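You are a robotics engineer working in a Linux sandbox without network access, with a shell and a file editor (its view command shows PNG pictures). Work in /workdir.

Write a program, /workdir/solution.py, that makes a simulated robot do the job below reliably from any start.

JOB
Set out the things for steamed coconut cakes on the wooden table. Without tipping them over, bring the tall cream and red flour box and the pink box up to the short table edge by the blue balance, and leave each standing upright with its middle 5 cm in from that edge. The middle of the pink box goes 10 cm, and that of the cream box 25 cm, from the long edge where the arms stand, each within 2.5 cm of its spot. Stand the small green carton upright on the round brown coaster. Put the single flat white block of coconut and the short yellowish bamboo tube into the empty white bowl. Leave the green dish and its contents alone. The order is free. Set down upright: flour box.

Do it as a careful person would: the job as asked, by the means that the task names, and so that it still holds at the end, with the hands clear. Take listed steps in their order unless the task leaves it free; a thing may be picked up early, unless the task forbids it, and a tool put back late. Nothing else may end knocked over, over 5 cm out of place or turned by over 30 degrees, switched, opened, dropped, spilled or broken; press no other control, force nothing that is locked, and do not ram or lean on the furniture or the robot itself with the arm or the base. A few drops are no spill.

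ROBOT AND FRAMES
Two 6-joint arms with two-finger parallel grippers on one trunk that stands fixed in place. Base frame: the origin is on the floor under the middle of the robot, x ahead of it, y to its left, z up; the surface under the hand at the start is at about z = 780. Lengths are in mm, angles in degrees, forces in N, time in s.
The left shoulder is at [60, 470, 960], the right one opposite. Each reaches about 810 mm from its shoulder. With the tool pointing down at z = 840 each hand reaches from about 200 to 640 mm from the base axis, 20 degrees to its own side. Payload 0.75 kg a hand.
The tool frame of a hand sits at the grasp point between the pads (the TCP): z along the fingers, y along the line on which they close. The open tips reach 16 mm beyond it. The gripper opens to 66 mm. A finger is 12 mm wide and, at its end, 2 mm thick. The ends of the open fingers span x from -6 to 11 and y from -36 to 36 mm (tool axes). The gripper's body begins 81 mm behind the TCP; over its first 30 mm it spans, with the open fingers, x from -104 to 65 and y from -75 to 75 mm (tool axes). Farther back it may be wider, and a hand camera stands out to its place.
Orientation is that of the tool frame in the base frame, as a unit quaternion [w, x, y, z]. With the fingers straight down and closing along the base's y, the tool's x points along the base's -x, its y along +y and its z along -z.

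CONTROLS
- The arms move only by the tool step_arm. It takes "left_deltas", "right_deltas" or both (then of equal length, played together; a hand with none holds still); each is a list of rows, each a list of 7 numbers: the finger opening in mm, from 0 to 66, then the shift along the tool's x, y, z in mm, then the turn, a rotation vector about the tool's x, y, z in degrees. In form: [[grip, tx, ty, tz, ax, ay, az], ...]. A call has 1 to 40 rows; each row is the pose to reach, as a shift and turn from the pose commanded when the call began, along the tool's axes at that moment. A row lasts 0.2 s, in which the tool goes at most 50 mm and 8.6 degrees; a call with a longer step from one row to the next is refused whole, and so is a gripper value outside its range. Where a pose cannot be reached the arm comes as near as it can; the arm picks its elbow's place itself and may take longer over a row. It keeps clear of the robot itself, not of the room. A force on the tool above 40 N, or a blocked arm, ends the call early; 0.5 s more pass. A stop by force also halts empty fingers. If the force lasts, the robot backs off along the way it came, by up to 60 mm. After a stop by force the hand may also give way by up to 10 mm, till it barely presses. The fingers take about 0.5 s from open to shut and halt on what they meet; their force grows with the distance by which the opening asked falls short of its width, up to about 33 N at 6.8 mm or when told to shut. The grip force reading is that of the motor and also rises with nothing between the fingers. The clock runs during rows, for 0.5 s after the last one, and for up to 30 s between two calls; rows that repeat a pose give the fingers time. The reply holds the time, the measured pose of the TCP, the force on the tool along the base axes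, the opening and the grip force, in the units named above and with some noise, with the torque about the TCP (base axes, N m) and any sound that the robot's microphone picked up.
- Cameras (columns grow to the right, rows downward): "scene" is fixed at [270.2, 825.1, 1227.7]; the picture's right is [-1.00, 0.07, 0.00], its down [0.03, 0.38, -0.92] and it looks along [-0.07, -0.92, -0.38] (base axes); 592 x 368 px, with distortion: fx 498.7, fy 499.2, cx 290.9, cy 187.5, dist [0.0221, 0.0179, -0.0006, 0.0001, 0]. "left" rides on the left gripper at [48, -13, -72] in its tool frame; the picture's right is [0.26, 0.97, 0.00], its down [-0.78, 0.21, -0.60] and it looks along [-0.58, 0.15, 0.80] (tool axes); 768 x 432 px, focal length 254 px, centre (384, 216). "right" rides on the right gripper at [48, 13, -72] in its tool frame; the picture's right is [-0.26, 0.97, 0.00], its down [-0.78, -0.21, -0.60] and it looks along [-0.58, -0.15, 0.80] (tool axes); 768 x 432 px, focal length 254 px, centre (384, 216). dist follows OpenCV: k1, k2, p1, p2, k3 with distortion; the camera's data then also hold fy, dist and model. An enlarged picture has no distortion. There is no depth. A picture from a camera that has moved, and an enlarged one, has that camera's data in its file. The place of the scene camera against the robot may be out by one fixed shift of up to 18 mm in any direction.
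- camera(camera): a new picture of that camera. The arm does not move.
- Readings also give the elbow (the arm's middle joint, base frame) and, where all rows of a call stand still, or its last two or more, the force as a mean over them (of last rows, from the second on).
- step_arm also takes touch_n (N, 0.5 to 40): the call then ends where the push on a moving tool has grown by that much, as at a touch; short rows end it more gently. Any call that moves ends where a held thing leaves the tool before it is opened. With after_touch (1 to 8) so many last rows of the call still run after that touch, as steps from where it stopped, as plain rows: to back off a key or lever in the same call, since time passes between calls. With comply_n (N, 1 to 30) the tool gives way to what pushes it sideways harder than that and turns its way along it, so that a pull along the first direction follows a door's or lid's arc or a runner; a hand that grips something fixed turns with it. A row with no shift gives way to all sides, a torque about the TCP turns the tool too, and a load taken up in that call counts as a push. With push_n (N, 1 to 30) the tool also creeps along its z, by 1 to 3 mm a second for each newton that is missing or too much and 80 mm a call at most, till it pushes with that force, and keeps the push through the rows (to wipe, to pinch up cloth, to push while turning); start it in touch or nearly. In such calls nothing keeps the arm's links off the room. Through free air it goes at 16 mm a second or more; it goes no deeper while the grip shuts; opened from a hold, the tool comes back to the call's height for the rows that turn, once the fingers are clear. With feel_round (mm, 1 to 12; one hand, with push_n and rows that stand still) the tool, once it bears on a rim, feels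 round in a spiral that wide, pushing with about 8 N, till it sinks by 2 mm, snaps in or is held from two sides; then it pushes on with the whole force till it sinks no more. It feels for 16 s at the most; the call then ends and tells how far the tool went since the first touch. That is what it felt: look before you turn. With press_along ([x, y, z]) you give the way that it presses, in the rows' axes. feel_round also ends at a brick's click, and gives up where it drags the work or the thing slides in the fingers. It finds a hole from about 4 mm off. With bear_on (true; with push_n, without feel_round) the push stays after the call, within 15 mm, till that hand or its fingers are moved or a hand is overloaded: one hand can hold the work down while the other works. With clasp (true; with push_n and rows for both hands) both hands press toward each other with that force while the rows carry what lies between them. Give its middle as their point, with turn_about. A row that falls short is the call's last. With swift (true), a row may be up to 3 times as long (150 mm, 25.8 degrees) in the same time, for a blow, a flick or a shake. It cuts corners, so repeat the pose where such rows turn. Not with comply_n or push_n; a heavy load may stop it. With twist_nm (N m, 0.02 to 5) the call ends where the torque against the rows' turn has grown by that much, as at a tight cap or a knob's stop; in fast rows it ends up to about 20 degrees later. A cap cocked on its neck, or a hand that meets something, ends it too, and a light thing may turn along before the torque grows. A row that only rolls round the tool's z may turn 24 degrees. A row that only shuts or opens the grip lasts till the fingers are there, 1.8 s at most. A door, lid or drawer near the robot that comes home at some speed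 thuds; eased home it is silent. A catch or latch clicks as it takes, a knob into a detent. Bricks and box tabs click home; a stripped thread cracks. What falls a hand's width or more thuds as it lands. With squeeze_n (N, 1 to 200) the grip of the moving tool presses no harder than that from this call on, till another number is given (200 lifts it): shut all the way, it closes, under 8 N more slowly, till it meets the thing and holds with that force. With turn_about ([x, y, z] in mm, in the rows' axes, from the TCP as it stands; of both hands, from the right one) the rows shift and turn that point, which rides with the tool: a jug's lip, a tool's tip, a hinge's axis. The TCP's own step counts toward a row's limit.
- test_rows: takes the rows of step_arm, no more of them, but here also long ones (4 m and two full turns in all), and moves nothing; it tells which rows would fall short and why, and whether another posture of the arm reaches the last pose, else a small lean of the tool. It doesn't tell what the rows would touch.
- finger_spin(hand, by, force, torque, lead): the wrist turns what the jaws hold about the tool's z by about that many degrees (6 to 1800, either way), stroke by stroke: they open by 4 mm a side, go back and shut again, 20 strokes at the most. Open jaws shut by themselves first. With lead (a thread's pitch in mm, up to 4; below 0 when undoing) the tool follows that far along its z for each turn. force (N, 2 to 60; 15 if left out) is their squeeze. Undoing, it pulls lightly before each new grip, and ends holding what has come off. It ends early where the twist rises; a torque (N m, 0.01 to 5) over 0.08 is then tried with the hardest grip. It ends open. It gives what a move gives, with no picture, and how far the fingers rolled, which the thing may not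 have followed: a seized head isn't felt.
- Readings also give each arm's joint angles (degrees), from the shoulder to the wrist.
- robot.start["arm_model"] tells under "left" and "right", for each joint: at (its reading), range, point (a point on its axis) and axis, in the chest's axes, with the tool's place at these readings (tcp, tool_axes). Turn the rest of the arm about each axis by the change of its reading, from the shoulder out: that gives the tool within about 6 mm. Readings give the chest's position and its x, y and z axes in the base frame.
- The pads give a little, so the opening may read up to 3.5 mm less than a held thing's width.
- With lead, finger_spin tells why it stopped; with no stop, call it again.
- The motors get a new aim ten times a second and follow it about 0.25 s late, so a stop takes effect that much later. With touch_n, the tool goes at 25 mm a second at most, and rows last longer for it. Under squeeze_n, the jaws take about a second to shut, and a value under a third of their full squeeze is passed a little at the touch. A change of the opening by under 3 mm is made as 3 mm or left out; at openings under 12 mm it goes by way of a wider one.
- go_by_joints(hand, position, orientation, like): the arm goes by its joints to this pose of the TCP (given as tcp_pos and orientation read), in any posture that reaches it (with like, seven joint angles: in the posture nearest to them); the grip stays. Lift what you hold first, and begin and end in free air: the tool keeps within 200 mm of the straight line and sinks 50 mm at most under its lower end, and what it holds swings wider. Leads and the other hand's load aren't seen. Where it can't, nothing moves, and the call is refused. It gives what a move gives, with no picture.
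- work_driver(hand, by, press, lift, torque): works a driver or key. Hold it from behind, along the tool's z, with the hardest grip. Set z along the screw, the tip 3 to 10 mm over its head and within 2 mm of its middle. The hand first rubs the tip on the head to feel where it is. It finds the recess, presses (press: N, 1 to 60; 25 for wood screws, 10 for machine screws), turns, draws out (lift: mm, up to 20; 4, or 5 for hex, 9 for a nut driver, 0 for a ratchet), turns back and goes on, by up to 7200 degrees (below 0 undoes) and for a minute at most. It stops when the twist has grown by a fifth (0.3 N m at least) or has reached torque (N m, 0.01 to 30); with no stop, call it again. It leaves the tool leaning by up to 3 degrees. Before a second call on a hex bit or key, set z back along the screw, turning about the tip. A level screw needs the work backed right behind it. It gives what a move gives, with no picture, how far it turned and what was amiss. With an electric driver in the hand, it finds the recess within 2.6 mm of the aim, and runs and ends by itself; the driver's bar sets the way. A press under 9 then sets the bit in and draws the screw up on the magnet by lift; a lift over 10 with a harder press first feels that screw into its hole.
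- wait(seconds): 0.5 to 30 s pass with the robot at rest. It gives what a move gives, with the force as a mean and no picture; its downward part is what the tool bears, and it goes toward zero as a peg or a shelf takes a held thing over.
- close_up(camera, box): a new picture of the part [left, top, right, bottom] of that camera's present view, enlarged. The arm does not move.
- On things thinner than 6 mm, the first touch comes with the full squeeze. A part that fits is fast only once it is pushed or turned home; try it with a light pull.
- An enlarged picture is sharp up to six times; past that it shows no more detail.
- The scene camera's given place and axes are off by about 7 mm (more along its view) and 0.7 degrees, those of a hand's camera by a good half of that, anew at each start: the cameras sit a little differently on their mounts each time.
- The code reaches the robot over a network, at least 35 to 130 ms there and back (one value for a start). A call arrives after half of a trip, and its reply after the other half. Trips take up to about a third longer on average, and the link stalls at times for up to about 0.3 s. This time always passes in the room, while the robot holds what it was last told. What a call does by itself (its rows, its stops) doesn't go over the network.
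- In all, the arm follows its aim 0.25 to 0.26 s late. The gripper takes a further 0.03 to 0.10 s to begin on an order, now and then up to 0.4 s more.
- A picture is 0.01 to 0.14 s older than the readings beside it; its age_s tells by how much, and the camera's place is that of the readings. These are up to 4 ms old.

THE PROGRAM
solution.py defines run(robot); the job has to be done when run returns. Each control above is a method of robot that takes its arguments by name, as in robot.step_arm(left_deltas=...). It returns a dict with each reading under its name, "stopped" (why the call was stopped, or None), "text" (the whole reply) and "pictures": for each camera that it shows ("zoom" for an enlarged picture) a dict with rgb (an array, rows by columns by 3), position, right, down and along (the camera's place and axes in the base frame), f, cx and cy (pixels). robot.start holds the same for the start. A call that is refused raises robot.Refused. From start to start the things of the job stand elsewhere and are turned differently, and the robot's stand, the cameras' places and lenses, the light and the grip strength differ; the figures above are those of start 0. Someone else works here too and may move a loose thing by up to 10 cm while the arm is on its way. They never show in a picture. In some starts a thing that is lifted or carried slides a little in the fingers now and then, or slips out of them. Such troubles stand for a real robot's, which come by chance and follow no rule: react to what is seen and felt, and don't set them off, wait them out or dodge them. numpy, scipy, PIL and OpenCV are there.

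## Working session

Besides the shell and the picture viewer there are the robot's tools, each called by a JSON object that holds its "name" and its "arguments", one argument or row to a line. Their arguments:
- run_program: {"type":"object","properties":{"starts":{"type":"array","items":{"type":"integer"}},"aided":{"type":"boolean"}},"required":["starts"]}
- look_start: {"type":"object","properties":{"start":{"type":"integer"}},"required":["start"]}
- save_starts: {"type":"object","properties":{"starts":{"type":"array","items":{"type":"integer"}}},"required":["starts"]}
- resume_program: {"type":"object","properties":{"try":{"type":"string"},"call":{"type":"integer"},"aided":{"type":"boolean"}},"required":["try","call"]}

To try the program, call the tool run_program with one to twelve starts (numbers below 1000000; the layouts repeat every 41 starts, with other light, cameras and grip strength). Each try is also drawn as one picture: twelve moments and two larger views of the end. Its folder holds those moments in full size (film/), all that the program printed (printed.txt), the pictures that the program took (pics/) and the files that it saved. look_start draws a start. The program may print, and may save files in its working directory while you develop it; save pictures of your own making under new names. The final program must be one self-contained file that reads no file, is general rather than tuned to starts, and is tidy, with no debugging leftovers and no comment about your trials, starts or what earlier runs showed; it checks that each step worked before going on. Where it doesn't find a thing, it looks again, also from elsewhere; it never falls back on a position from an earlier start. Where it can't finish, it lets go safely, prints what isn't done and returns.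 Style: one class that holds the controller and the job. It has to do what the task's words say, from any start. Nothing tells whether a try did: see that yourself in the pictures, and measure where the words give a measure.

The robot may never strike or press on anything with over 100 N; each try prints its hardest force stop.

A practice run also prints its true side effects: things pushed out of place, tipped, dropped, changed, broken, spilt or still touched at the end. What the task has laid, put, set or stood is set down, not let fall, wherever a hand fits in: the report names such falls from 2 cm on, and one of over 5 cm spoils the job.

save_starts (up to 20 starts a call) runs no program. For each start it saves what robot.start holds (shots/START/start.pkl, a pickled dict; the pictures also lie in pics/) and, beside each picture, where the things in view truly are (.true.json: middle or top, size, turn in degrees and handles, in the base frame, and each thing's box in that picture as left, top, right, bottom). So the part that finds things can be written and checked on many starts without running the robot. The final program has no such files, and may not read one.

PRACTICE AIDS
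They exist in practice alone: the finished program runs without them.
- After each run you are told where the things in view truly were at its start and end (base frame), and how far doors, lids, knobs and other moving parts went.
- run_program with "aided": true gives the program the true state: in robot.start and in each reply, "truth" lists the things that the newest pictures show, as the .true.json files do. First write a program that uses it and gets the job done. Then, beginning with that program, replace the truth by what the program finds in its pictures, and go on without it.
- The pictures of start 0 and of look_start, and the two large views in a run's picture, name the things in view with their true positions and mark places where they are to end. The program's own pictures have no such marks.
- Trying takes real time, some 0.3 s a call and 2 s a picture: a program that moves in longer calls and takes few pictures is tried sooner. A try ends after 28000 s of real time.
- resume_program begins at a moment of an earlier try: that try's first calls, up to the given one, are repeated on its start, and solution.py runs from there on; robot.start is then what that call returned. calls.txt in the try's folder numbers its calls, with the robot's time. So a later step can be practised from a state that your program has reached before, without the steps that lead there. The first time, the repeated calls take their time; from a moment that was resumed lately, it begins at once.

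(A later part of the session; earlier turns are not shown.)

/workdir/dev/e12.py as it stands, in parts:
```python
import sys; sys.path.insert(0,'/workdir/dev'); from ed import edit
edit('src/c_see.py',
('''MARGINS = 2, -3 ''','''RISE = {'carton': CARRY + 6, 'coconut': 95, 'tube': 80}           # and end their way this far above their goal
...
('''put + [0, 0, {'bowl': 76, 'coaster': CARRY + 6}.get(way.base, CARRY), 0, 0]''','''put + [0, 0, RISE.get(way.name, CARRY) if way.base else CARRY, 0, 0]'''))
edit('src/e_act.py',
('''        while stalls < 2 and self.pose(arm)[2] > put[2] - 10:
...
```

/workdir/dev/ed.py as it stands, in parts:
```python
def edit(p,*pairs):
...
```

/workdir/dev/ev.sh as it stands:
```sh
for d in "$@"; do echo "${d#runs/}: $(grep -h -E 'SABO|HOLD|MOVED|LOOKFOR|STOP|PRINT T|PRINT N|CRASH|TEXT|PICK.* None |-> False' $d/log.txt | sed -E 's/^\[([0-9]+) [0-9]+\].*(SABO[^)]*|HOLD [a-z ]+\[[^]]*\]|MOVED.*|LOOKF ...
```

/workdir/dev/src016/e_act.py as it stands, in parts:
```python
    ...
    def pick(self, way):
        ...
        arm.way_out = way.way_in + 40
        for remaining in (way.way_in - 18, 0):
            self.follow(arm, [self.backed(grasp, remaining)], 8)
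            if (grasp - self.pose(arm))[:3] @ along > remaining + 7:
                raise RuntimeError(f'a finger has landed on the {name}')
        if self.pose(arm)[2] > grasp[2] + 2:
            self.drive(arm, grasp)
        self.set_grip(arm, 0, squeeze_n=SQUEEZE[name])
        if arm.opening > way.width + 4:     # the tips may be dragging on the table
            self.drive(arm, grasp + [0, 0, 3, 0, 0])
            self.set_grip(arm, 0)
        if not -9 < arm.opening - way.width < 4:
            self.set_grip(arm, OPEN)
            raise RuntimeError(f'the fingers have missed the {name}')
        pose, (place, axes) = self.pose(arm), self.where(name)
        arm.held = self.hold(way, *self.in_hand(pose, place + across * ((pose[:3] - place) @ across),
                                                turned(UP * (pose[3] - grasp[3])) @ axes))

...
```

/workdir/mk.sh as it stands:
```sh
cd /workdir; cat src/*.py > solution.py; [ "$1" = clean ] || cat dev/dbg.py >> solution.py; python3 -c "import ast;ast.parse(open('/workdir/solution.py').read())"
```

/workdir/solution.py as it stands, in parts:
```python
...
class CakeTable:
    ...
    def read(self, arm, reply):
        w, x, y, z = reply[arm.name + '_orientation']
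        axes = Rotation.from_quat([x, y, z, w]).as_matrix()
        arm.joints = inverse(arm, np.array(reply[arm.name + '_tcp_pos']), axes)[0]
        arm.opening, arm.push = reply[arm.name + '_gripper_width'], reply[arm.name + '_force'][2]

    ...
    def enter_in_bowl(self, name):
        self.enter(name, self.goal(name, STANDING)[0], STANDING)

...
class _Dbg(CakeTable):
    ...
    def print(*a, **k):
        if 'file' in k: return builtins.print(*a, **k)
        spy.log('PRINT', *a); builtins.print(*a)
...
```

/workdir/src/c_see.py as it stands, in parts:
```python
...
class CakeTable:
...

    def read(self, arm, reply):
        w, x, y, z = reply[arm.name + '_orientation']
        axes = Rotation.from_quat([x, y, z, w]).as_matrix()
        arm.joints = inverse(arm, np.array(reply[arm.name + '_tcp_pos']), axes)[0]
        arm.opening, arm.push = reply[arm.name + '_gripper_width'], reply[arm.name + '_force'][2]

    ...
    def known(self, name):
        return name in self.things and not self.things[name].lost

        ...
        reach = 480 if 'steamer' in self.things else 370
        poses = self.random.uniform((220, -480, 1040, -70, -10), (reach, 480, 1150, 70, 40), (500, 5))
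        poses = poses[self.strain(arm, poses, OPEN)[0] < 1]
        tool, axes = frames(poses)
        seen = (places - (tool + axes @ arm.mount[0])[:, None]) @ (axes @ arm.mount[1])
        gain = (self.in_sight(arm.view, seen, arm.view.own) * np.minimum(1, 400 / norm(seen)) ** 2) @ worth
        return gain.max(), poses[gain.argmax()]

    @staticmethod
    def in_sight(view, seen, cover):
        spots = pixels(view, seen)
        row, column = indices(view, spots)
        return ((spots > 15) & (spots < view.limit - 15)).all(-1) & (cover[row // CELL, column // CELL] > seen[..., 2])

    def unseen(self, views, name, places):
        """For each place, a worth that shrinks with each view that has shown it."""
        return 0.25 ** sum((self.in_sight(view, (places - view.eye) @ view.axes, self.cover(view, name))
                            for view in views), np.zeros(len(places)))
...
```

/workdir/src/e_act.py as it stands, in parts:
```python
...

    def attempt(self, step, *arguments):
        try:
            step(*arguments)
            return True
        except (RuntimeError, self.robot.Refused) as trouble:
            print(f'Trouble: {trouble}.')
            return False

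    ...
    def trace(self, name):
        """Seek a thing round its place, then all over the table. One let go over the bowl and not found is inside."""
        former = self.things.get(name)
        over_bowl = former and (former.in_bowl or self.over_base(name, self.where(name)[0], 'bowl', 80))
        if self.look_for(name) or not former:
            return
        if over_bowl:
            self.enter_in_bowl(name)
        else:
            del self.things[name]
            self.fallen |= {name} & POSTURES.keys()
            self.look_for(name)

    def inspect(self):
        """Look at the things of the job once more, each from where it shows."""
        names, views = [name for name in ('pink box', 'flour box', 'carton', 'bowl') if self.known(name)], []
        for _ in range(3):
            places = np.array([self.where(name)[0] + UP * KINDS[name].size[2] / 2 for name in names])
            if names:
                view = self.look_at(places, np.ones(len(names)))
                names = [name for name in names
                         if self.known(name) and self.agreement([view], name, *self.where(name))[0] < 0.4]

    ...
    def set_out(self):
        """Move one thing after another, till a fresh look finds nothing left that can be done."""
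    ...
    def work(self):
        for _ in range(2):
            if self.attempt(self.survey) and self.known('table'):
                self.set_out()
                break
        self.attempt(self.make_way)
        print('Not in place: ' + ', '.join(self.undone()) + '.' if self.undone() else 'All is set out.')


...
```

```bash
cd /workdir && sh dev/ev.sh runs/024_*; for s in 266 273; do echo == $s; grep -n -E 'PICK|PRINT|STOP|TEXT|lowered|LOOKFOR|->|inbowl|HOLD|MOVED' runs/024_start$s/log.txt | cut -c1-170 | tail -32; done
```

```text
024_start263:  0.89 0.97 
024_start264: 116 HOLD carton [-1.6 -0. -1.5];145 MOVED ['coaster'];145 LOOKFOR coaster; 0.91 0.97 
024_start265: 190 HOLD tube [-3.6 -0. 0.4]; 0.92 0.98 
024_start266: 200 STOP stopped in row 3 (right hand): the held;200 PRINT Trouble: the right arm has stopped: stopped in row 3 (right hand): the held thing left the tool; the commanded pose is now the measured one.; 0.89 0.93 
024_start267:  0.89 0.91 
024_start268: 208 HOLD tube [ 3.2 0. -2.6]; 0.88 0.94 
024_start269: 81 HOLD flour box [-1.7 -0. 3.7];183 HOLD tube [-3.7 -0. 1. ]; 0.87 0.97 
024_start270: 72 HOLD flour box [-1.5 -0.1 18.9];72 MOVED ['flour box'];72 PRINT Trouble: the flour box has slid in the fingers.; 0.88 0.97 
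024_start271: 78 HOLD flour box [ 0.3 -0. -1.1];193 MOVED ['tube'];193 PRINT Trouble: something has been moved.;208 HOLD tube [-2. 0. 0.2]; 0.9 0.94 
024_start272: 96 HOLD carton [-2.3 0. 8.1];96 MOVED ['carton']; 0.87 0.96 
024_start273: 123 HOLD carton [11.8 0.1 18.2];123 MOVED ['carton'];123 PRINT Trouble: the carton has slid in the fingers.;172 MOVED ['coconut'];172 PRINT Trouble: something has been moved.;222 HOLD tube [-2. 0. -0.];223 STOP stopped in row 5 (left hand): the held ;223 PRINT Trouble: the tube has slipped out.;227 LOOKFOR tube;230 PICK tube; 0.87 0.95 
024_start274: 41 HOLD pink box [-1.2 -0. -1.8];114 HOLD carton [-0.8 -0. -1.9]; 0.89 0.94 
== 266
20:[53 69]   grip 56.0 -> 56.4 0.0 [ 345.7 -395.4  877.5    0.5   20.3]
21:[55 72]   grip 66.0 -> 66.0 0.1 [ 313.1 -394.8  969.1    0.5   21.1]
23:[57 74] PICK flour box right [ 550.9 -417.3  932.3   -0.     0. ] -> [ 498.1 -396.3  932.2   -0.     0. ] table w55.0 c4
27:[69 87]   grip 0 -> 53.9 14.0 [ 550.  -416.   929.8   -0.1   -0.1]
30:[83 99]   lowered [ 0.9 -2.4 -1.  -0.1  0.5] [-2.6, 0.0, 4.6]
31:[84 100]   grip 66.0 -> 65.9 0.1 [ 498.1 -398.1  928.6   -0.2    0.3]
32:[86 103]   grip 66.0 -> 65.9 0.0 [ 497.9 -398.4 1024.8   -0.2    0.9]
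34:[88 104] PICK carton right [ 604.5 -322.9  864.9  163.9    0. ] -> [ 424.9 -251.6  871.    58.9    0. ] coaster w35.0 c13
41:[109 130]   grip 0 -> 34.8 12.4 [ 602.3 -323.   858.7  163.8    0. ]
51:[145 166]   lowered [ 0.5  0.6 -0.4  0.1  0.4] [-9.1, -5.2, 2.4]
52:[146 167]   grip 51.0 -> 50.8 0.0 [ 424.6 -248.6  863.4   58.8    0.1]
53:[148 171]   grip 66.0 -> 65.8 0.0 [ 424.8 -249.9  955.9   59.     0.3]
55:[150 172] PICK coconut right [352.1  59.6 800.2  61.5  10. ] -> [446.4 -71.7 815.4  61.5  10. ] bowl w60.0 c21
59:[162 189]   grip 0 -> 59.6 9.2 [351.4  59.7 799.9  61.6  10.3]
64:[182 210]   lowered [-0.7 -0.5 -1.  -0.1 -0.3] [-9.5, -9.6, 2.0]
65:[183 211]   grip 66.0 -> 65.6 0.1 [445.6 -71.8 814.2  61.5  10. ]
66:[185 215]   grip 66.0 -> 65.6 0.0 [438.1 -84.7 912.1  61.4  10.4]
68:[187 216]   inbowl coconut [1.0, 0.89]
69:[187 216] PICK tube right [ 331.5 -244.5  837.2   30.    10. ] -> [445.3 -71.5 867.9  30.   10. ] bowl w40.0 c6
73:[199 234]   grip 0 -> 39.0 9.2 [ 330.2 -243.9  835.7   30.1   10. ]
74:[200 236] STOP stopped in row 3 (right hand): the held thing left the tool; the commanded pose is now the measured one
75:[200 236] PRINT Trouble: the right arm has stopped: stopped in row 3 (right hand): the held thing left the tool; the commanded pose is now the measured one.
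76:[209 244]   lowered [ -0.7  -0.3 -12.6  -0.1  -0.5] [2.1, 0.4, 3.1]
77:[210 245]   grip 56.0 -> 56.0 0.0 [ 328.9 -245.   822.5   29.9    9.7]
78:[212 248]   grip 66.0 -> 66.0 0.0 [ 314.3 -251.5  897.2   29.9    8.8]
80:[214 249] PICK tube right [ 335.1 -241.2  836.8   30.    15. ] -> [444.6 -71.2 867.7  30.   15. ] bowl w40.0 c6
83:[223 264]   grip 0 -> 34.9 9.4 [ 337.7 -240.5  836.2   30.    15.1]
88:[244 286]   lowered [ 1.1  0.4 -2.3 -0.1  0.6] [-2.9, -3.7, 4.0]
89:[245 287]   grip 56.0 -> 55.9 0.1 [446.9 -71.7 861.6  30.   15. ]
90:[247 291]   grip 66.0 -> 65.9 0.1 [421.  -86.3 973.1  30.2  15.4]
92:[249 292]   inbowl tube [1.0, 0.93]
94:[253 300] PRINT All is set out.
== 273
59:[161 190]   lowered [ 1.4 -1.3  2.1 -0.   0.5] [-0.6, 2.6, 0.4]
60:[162 192]   grip 51.0 -> 50.9 0.0 [347.2  16.9 872.7 -27.9  26.4]
61:[164 197]   grip 66.0 -> 65.8 0.0 [310.2  38.9 960.3 -27.5  26.4]
63:[166 198] PICK coconut left [235.9 275.9 800.3 -20.5   0. ] -> [440.8 192.6 815.5 -35.5   0. ] bowl w40.0 c12
65:[172 207]   look l [233.7 274.8 860.9 -20.1  -0.3] res [-0.4  0.2  0.2 -0.   0.1  0. ] | coconut   | coco0.8:0.79 MOVED ['coconut']
66:[172 207] PRINT Trouble: something has been moved.
67:[172 207] PICK coconut left [262.1 347.5 800.5 -27.8   0. ] -> [440.8 192.6 815.5 -27.8   0. ] bowl w40.0 c15
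70:[181 221]   grip 0 -> 39.7 8.7 [262.8 349.1 799.2 -29.   -0.3]
76:[205 246]   lowered [ 0.6 -0.3 -0.9 -0.   0.2] [-0.7, -0.2, 7.0]
77:[206 248]   grip 56.0 -> 55.7 0.0 [440.6 192.2 813.6 -27.8  -0.2]
78:[208 251]   grip 66.0 -> 65.8 0.1 [440.9 192.9 909.5 -27.7  -0.2]
80:[210 252]   inbowl coconut [1.0, 0.87]
81:[210 252] PICK tube left [310.4 264.6 837.1 -30.    0. ] -> [440.5 192.2 868.  -30.    0. ] bowl w40.0 c5
84:[219 268]   grip 0 -> 36.5 9.3 [310.1 266.2 834.9 -30.   -0.3]
85:[222 270]   HOLD tube [-2.  0. -0.] [-0. -0. -0.]
87:[223 274] STOP stopped in row 5 (left hand): the held thing left the tool; the commanded pose is now the measured one
88:[223 274] PRINT Trouble: the tube has slipped out.
89:[225 278]   grip 66.0 -> 65.6 0.1 [ 329.   264.5 1000.5  -24.1   -0.7]
91:[227 279] LOOKFOR tube
93:[230 284]   -> True [330.2 223.5 800. ] 
94:[230 284] PICK tube left [328.2 237.5 797.6 -81.9  50. ] -> [ 271.9  225.2  797.6 -103.5   50. ] None w40.0 c20
101:[251 314]   grip 0 -> 38.7 9.7 [328.8 239.  797.8 -80.   49.9]
105:[267 329]   lowered [-1.3  0.6 -0.2  0.  -0.1] [-4.6, 1.6, -1.4]
106:[268 331]   grip 56.0 -> 55.7 0.0 [ 270.   224.2  798.2 -103.6   49.9]
107:[270 336]   grip 66.0 -> 65.8 0.1 [ 287.9  305.3  867.3 -103.6   50. ]
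109:[272 337] PICK tube left [ 267.   213.1  800.4 -104.7    0. ] -> [440.6 192.4 831.5 -74.7   0. ] bowl w40.0 c6
113:[284 356]   grip 0 -> 37.8 9.3 [ 265.3  212.5  799.2 -104.6    0.2]
119:[309 382]   lowered [ 1.5 -0.1 -2.3  0.2  0.3] [4.8, -2.8, 8.6]
120:[310 383]   grip 56.0 -> 56.2 0.1 [441.  194.2 828.4 -74.5   0.4]
121:[312 387]   grip 66.0 -> 65.9 0.0 [442.6 194.8 948.7 -74.3   0.7]
123:[314 388]   inbowl tube [1.0, 0.95]
125:[319 399] PRINT All is set out.
```

View /workdir/runs/024_start272/film.png

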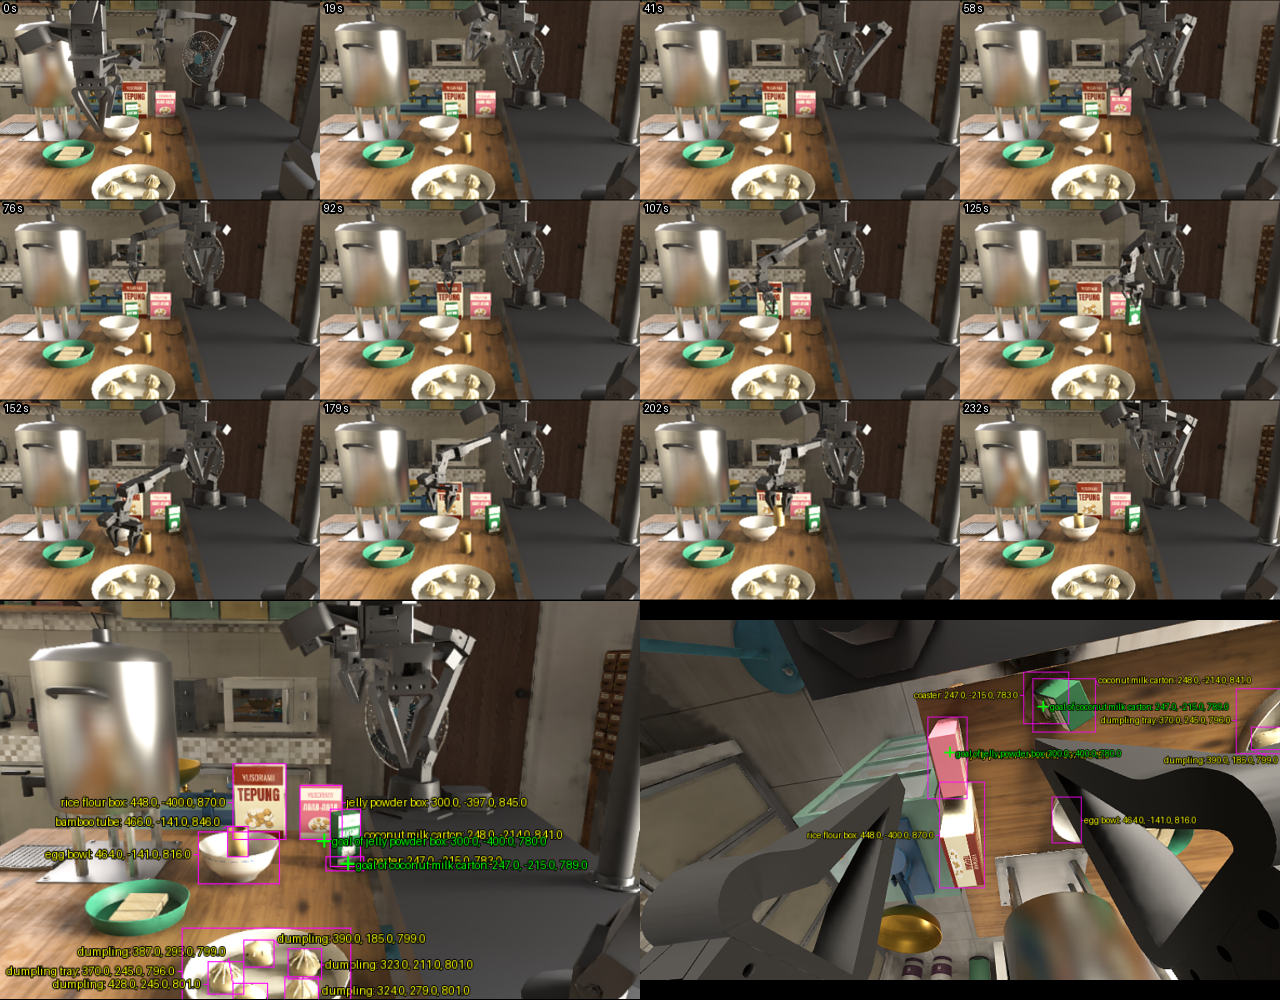

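```bash
cd /workdir && python3 - <<'E'
import sys; sys.path.insert(0,'/workdir/dev'); from ed import edit
edit('src/e_act.py',
 ("        if over_bowl:\n            self.enter_in_bowl(name)", "        if over_bowl and 'bowl' in self.things:\n            self.enter_in_bowl(name)"),
 ("except (RuntimeError, self.robot.Refused) as trouble:", "except (RuntimeError, ValueError, self.robot.Refused) as trouble:"),
 ("                self.set_out()\n                break", "                self.attempt(self.set_out)\n                break"),
 ("    def attempt(self, step, *arguments):\n", "    def attempt(self, step, *arguments):\n        \"\"\"Run a step and tell whether it worked.\"\"\"\n"))
E
sh mk.sh clean && python3 - <<'E'
import ast,re,collections
s=open('/workdir/solution.py').read(); t=ast.parse(s)
print(len(s.split('\n')),'lines; longest',max(map(len,s.split('\n'))))
words=collections.Counter(re.findall(r'[A-Za-z_]\w*',s))
defs=[n.name for n in ast.walk(t) if isinstance(n,(ast.FunctionDef,ast.ClassDef))]
tops=[x.id for n in t.body if isinstance(n,ast.Assign) for tt in n.targets for x in ast.walk(tt) if isinstance(x,ast.Name)]
print('used once:',[n for n in defs+tops if words[n]<2])
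for f in ast.walk(t):
    if isinstance(f,ast.FunctionDef):
        st={n.id for n in ast.walk(f) if isinstance(n,ast.Name) and isinstance(n.ctx,ast.Store)}|{a.arg for a in f.args.args}
        ld={n.id for n in ast.walk(f) if isinstance(n,ast.Name) and isinstance(n.ctx,ast.Load)}
        u=st-ld-{'_'}
        if u: print('unused in',f.name,u)
at_s={n.attr for n in ast.walk(t) if isinstance(n,ast.Attribute) and isinstance(n.ctx,ast.Store)}|{k.arg for n in ast.walk(t) if isinstance(n,ast.Call) and getattr(n.func,'id','')=='Record' for k in n.keywords}
at_l={n.attr for n in ast.walk(t) if isinstance(n,ast.Attribute) and isinstance(n.ctx,ast.Load)}
print('attrs never read:',at_s-at_l)
print('classes:',[n.name for n in t.body if isinstance(n,ast.ClassDef)])
E
grep -n -i -E 'open\(|truth|debug|trial|todo|pickle|imwrite|print\(' solution.py; grep -n '#' solution.py | grep -v -- '-----' | cut -c1-150
```

```text
1419 lines; longest 120
used once: ['run', '__init__']
unused in read {'self'}
unused in inspect {'views'}
attrs never read: set()
classes: ['CakeTable']
1318:            print(f'Trouble: {trouble}.')
1414:        print('Not in place: ' + ', '.join(self.undone()) + '.' if self.undone() else 'All is set out.')
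137:# In the order in which they are sought. The room that a thing takes is a list of middles and sizes:
138:# of a box (three numbers) or of a drum (two). The table's origin is its corner by the balance,
139:# and the room that it takes is the balance's; the steamer's origin is the foot of its axis.
158:POSTURES = {'tube': [STANDING, ON_END], 'coconut': [STANDING, FLIPPED, ON_END, ON_SIDE],   # how things may land
160:BOWL_FLOOR = 15.0                                      # how high a flat thing lies in it
161:BOWL_WALL = np.array([(54, -10), (64, 0), (77, 32)])   # radius and height along its upper part
165:# One finger, from the plane of its tip outward, in tool axes.
175:# Balls (x, y, z, radius) that fill a finger and the rest of the hand.
222:CELL = 4            # pixels to a cell of the depth maps
223:WAYS = 8            # bins of edge direction
224:FAR = 1e4           # depth where nothing is in the way
415:# Standard deviations for the filter.
416:ARM_DOUBT = np.array([0.8, 0.7, 0.7, 3, 3, 3, 7, 5, 4, 1, 1, 1])  # joint offsets, shift of the foot, turn of the tool
417:TIP_DOUBT = 4.0                                                   # what these add up to at the fingertips
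418:VIEW_DOUBT = np.array([1.2, 1.2, 1.2, 0.3, 0.3, 0.3])             # what they leave open in one picture
419:RESTING = np.array([6, 6, 0.3, 0.2, 0.2, 6])                      # a thing just found on a level support
421:FRICTION = np.array([0.15, 0.25, 0.38, 0.1, 0.22, 0.1])           # how far each joint trails its command
422:SHOULDER_FRICTION, SHOULDER_SAG = 0.0019, 0.0035                  # and the shoulder, for each mm of reach
427:CARRY = 24.0                                                      # things travel this far above the table
428:RISE = {'carton': CARRY + 6, 'coconut': 95, 'tube': 80}           # and end their way this far above their goal
429:SKIRTS = {'coconut': 18, 'tube': 8}                               # room below them, should they swing or slide
430:MARGINS = 2, -3                                                   # round the hand's model, as a rule and at need
431:PINCHES = (36, 0), (22, 0), (30, 8)                               # how far below the top and short of the middle
432:BOX_SPOTS = {'pink box': (100, 50), 'flour box': (250, 50)}       # from the table's corner
434:SQUEEZE = {'pink box': 14, 'flour box': 16, 'carton': 14, 'coconut': 11, 'tube': 11}   # in N; card buckles under more
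678:            axes = turned(180 * UP) @ axes      # its top points away from where it stood
757:        complete = all(map(self.known, self.things))    # a lost thing may be hiding others
1191:            if self.pose(arm)[2] > height - 0.5:    # the tips may be on the table, so they must not press
1195:        if arm.opening > way.width + 4:             # or drag on it
```

```bash
cd /workdir && python3 - <<'E'
import sys; sys.path.insert(0,'/workdir/dev'); from ed import edit
edit('src/e_act.py',
 ("names, views = [name for name in ('pink box', 'flour box', 'carton', 'bowl') if self.known(name)], []",
  "names = [name for name in ('pink box', 'flour box', 'carton', 'bowl') if self.known(name)]"),
 ("        if arm.opening > way.width + 4:             # or drag on it\n",
  "        if arm.opening > way.width + 4:             # the tips may be dragging on the table\n"))
edit('src/c_see.py',
 ("    def read(self, arm, reply):", "    @staticmethod\n    def read(arm, reply):"),
 ("   # in N; card buckles under more", "   # in N; gentle on card and food"))
E
sh mk.sh clean && python3 -c "
import importlib.util as u; s=u.spec_from_file_location('s','/workdir/solution.py'); m=u.module_from_spec(s); s.loader.exec_module(m); print('imports', max(map(len,open('/workdir/solution.py').read().split('\n'))))"; tail -5 solution.py; md5sum solution.py
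```

```text
imports 120
        print('Not in place: ' + ', '.join(self.undone()) + '.' if self.undone() else 'All is set out.')


def run(robot):
    CakeTable(robot).work()
d581b1dc29cdeeaa35d7fd875e0164f4  solution.py
```

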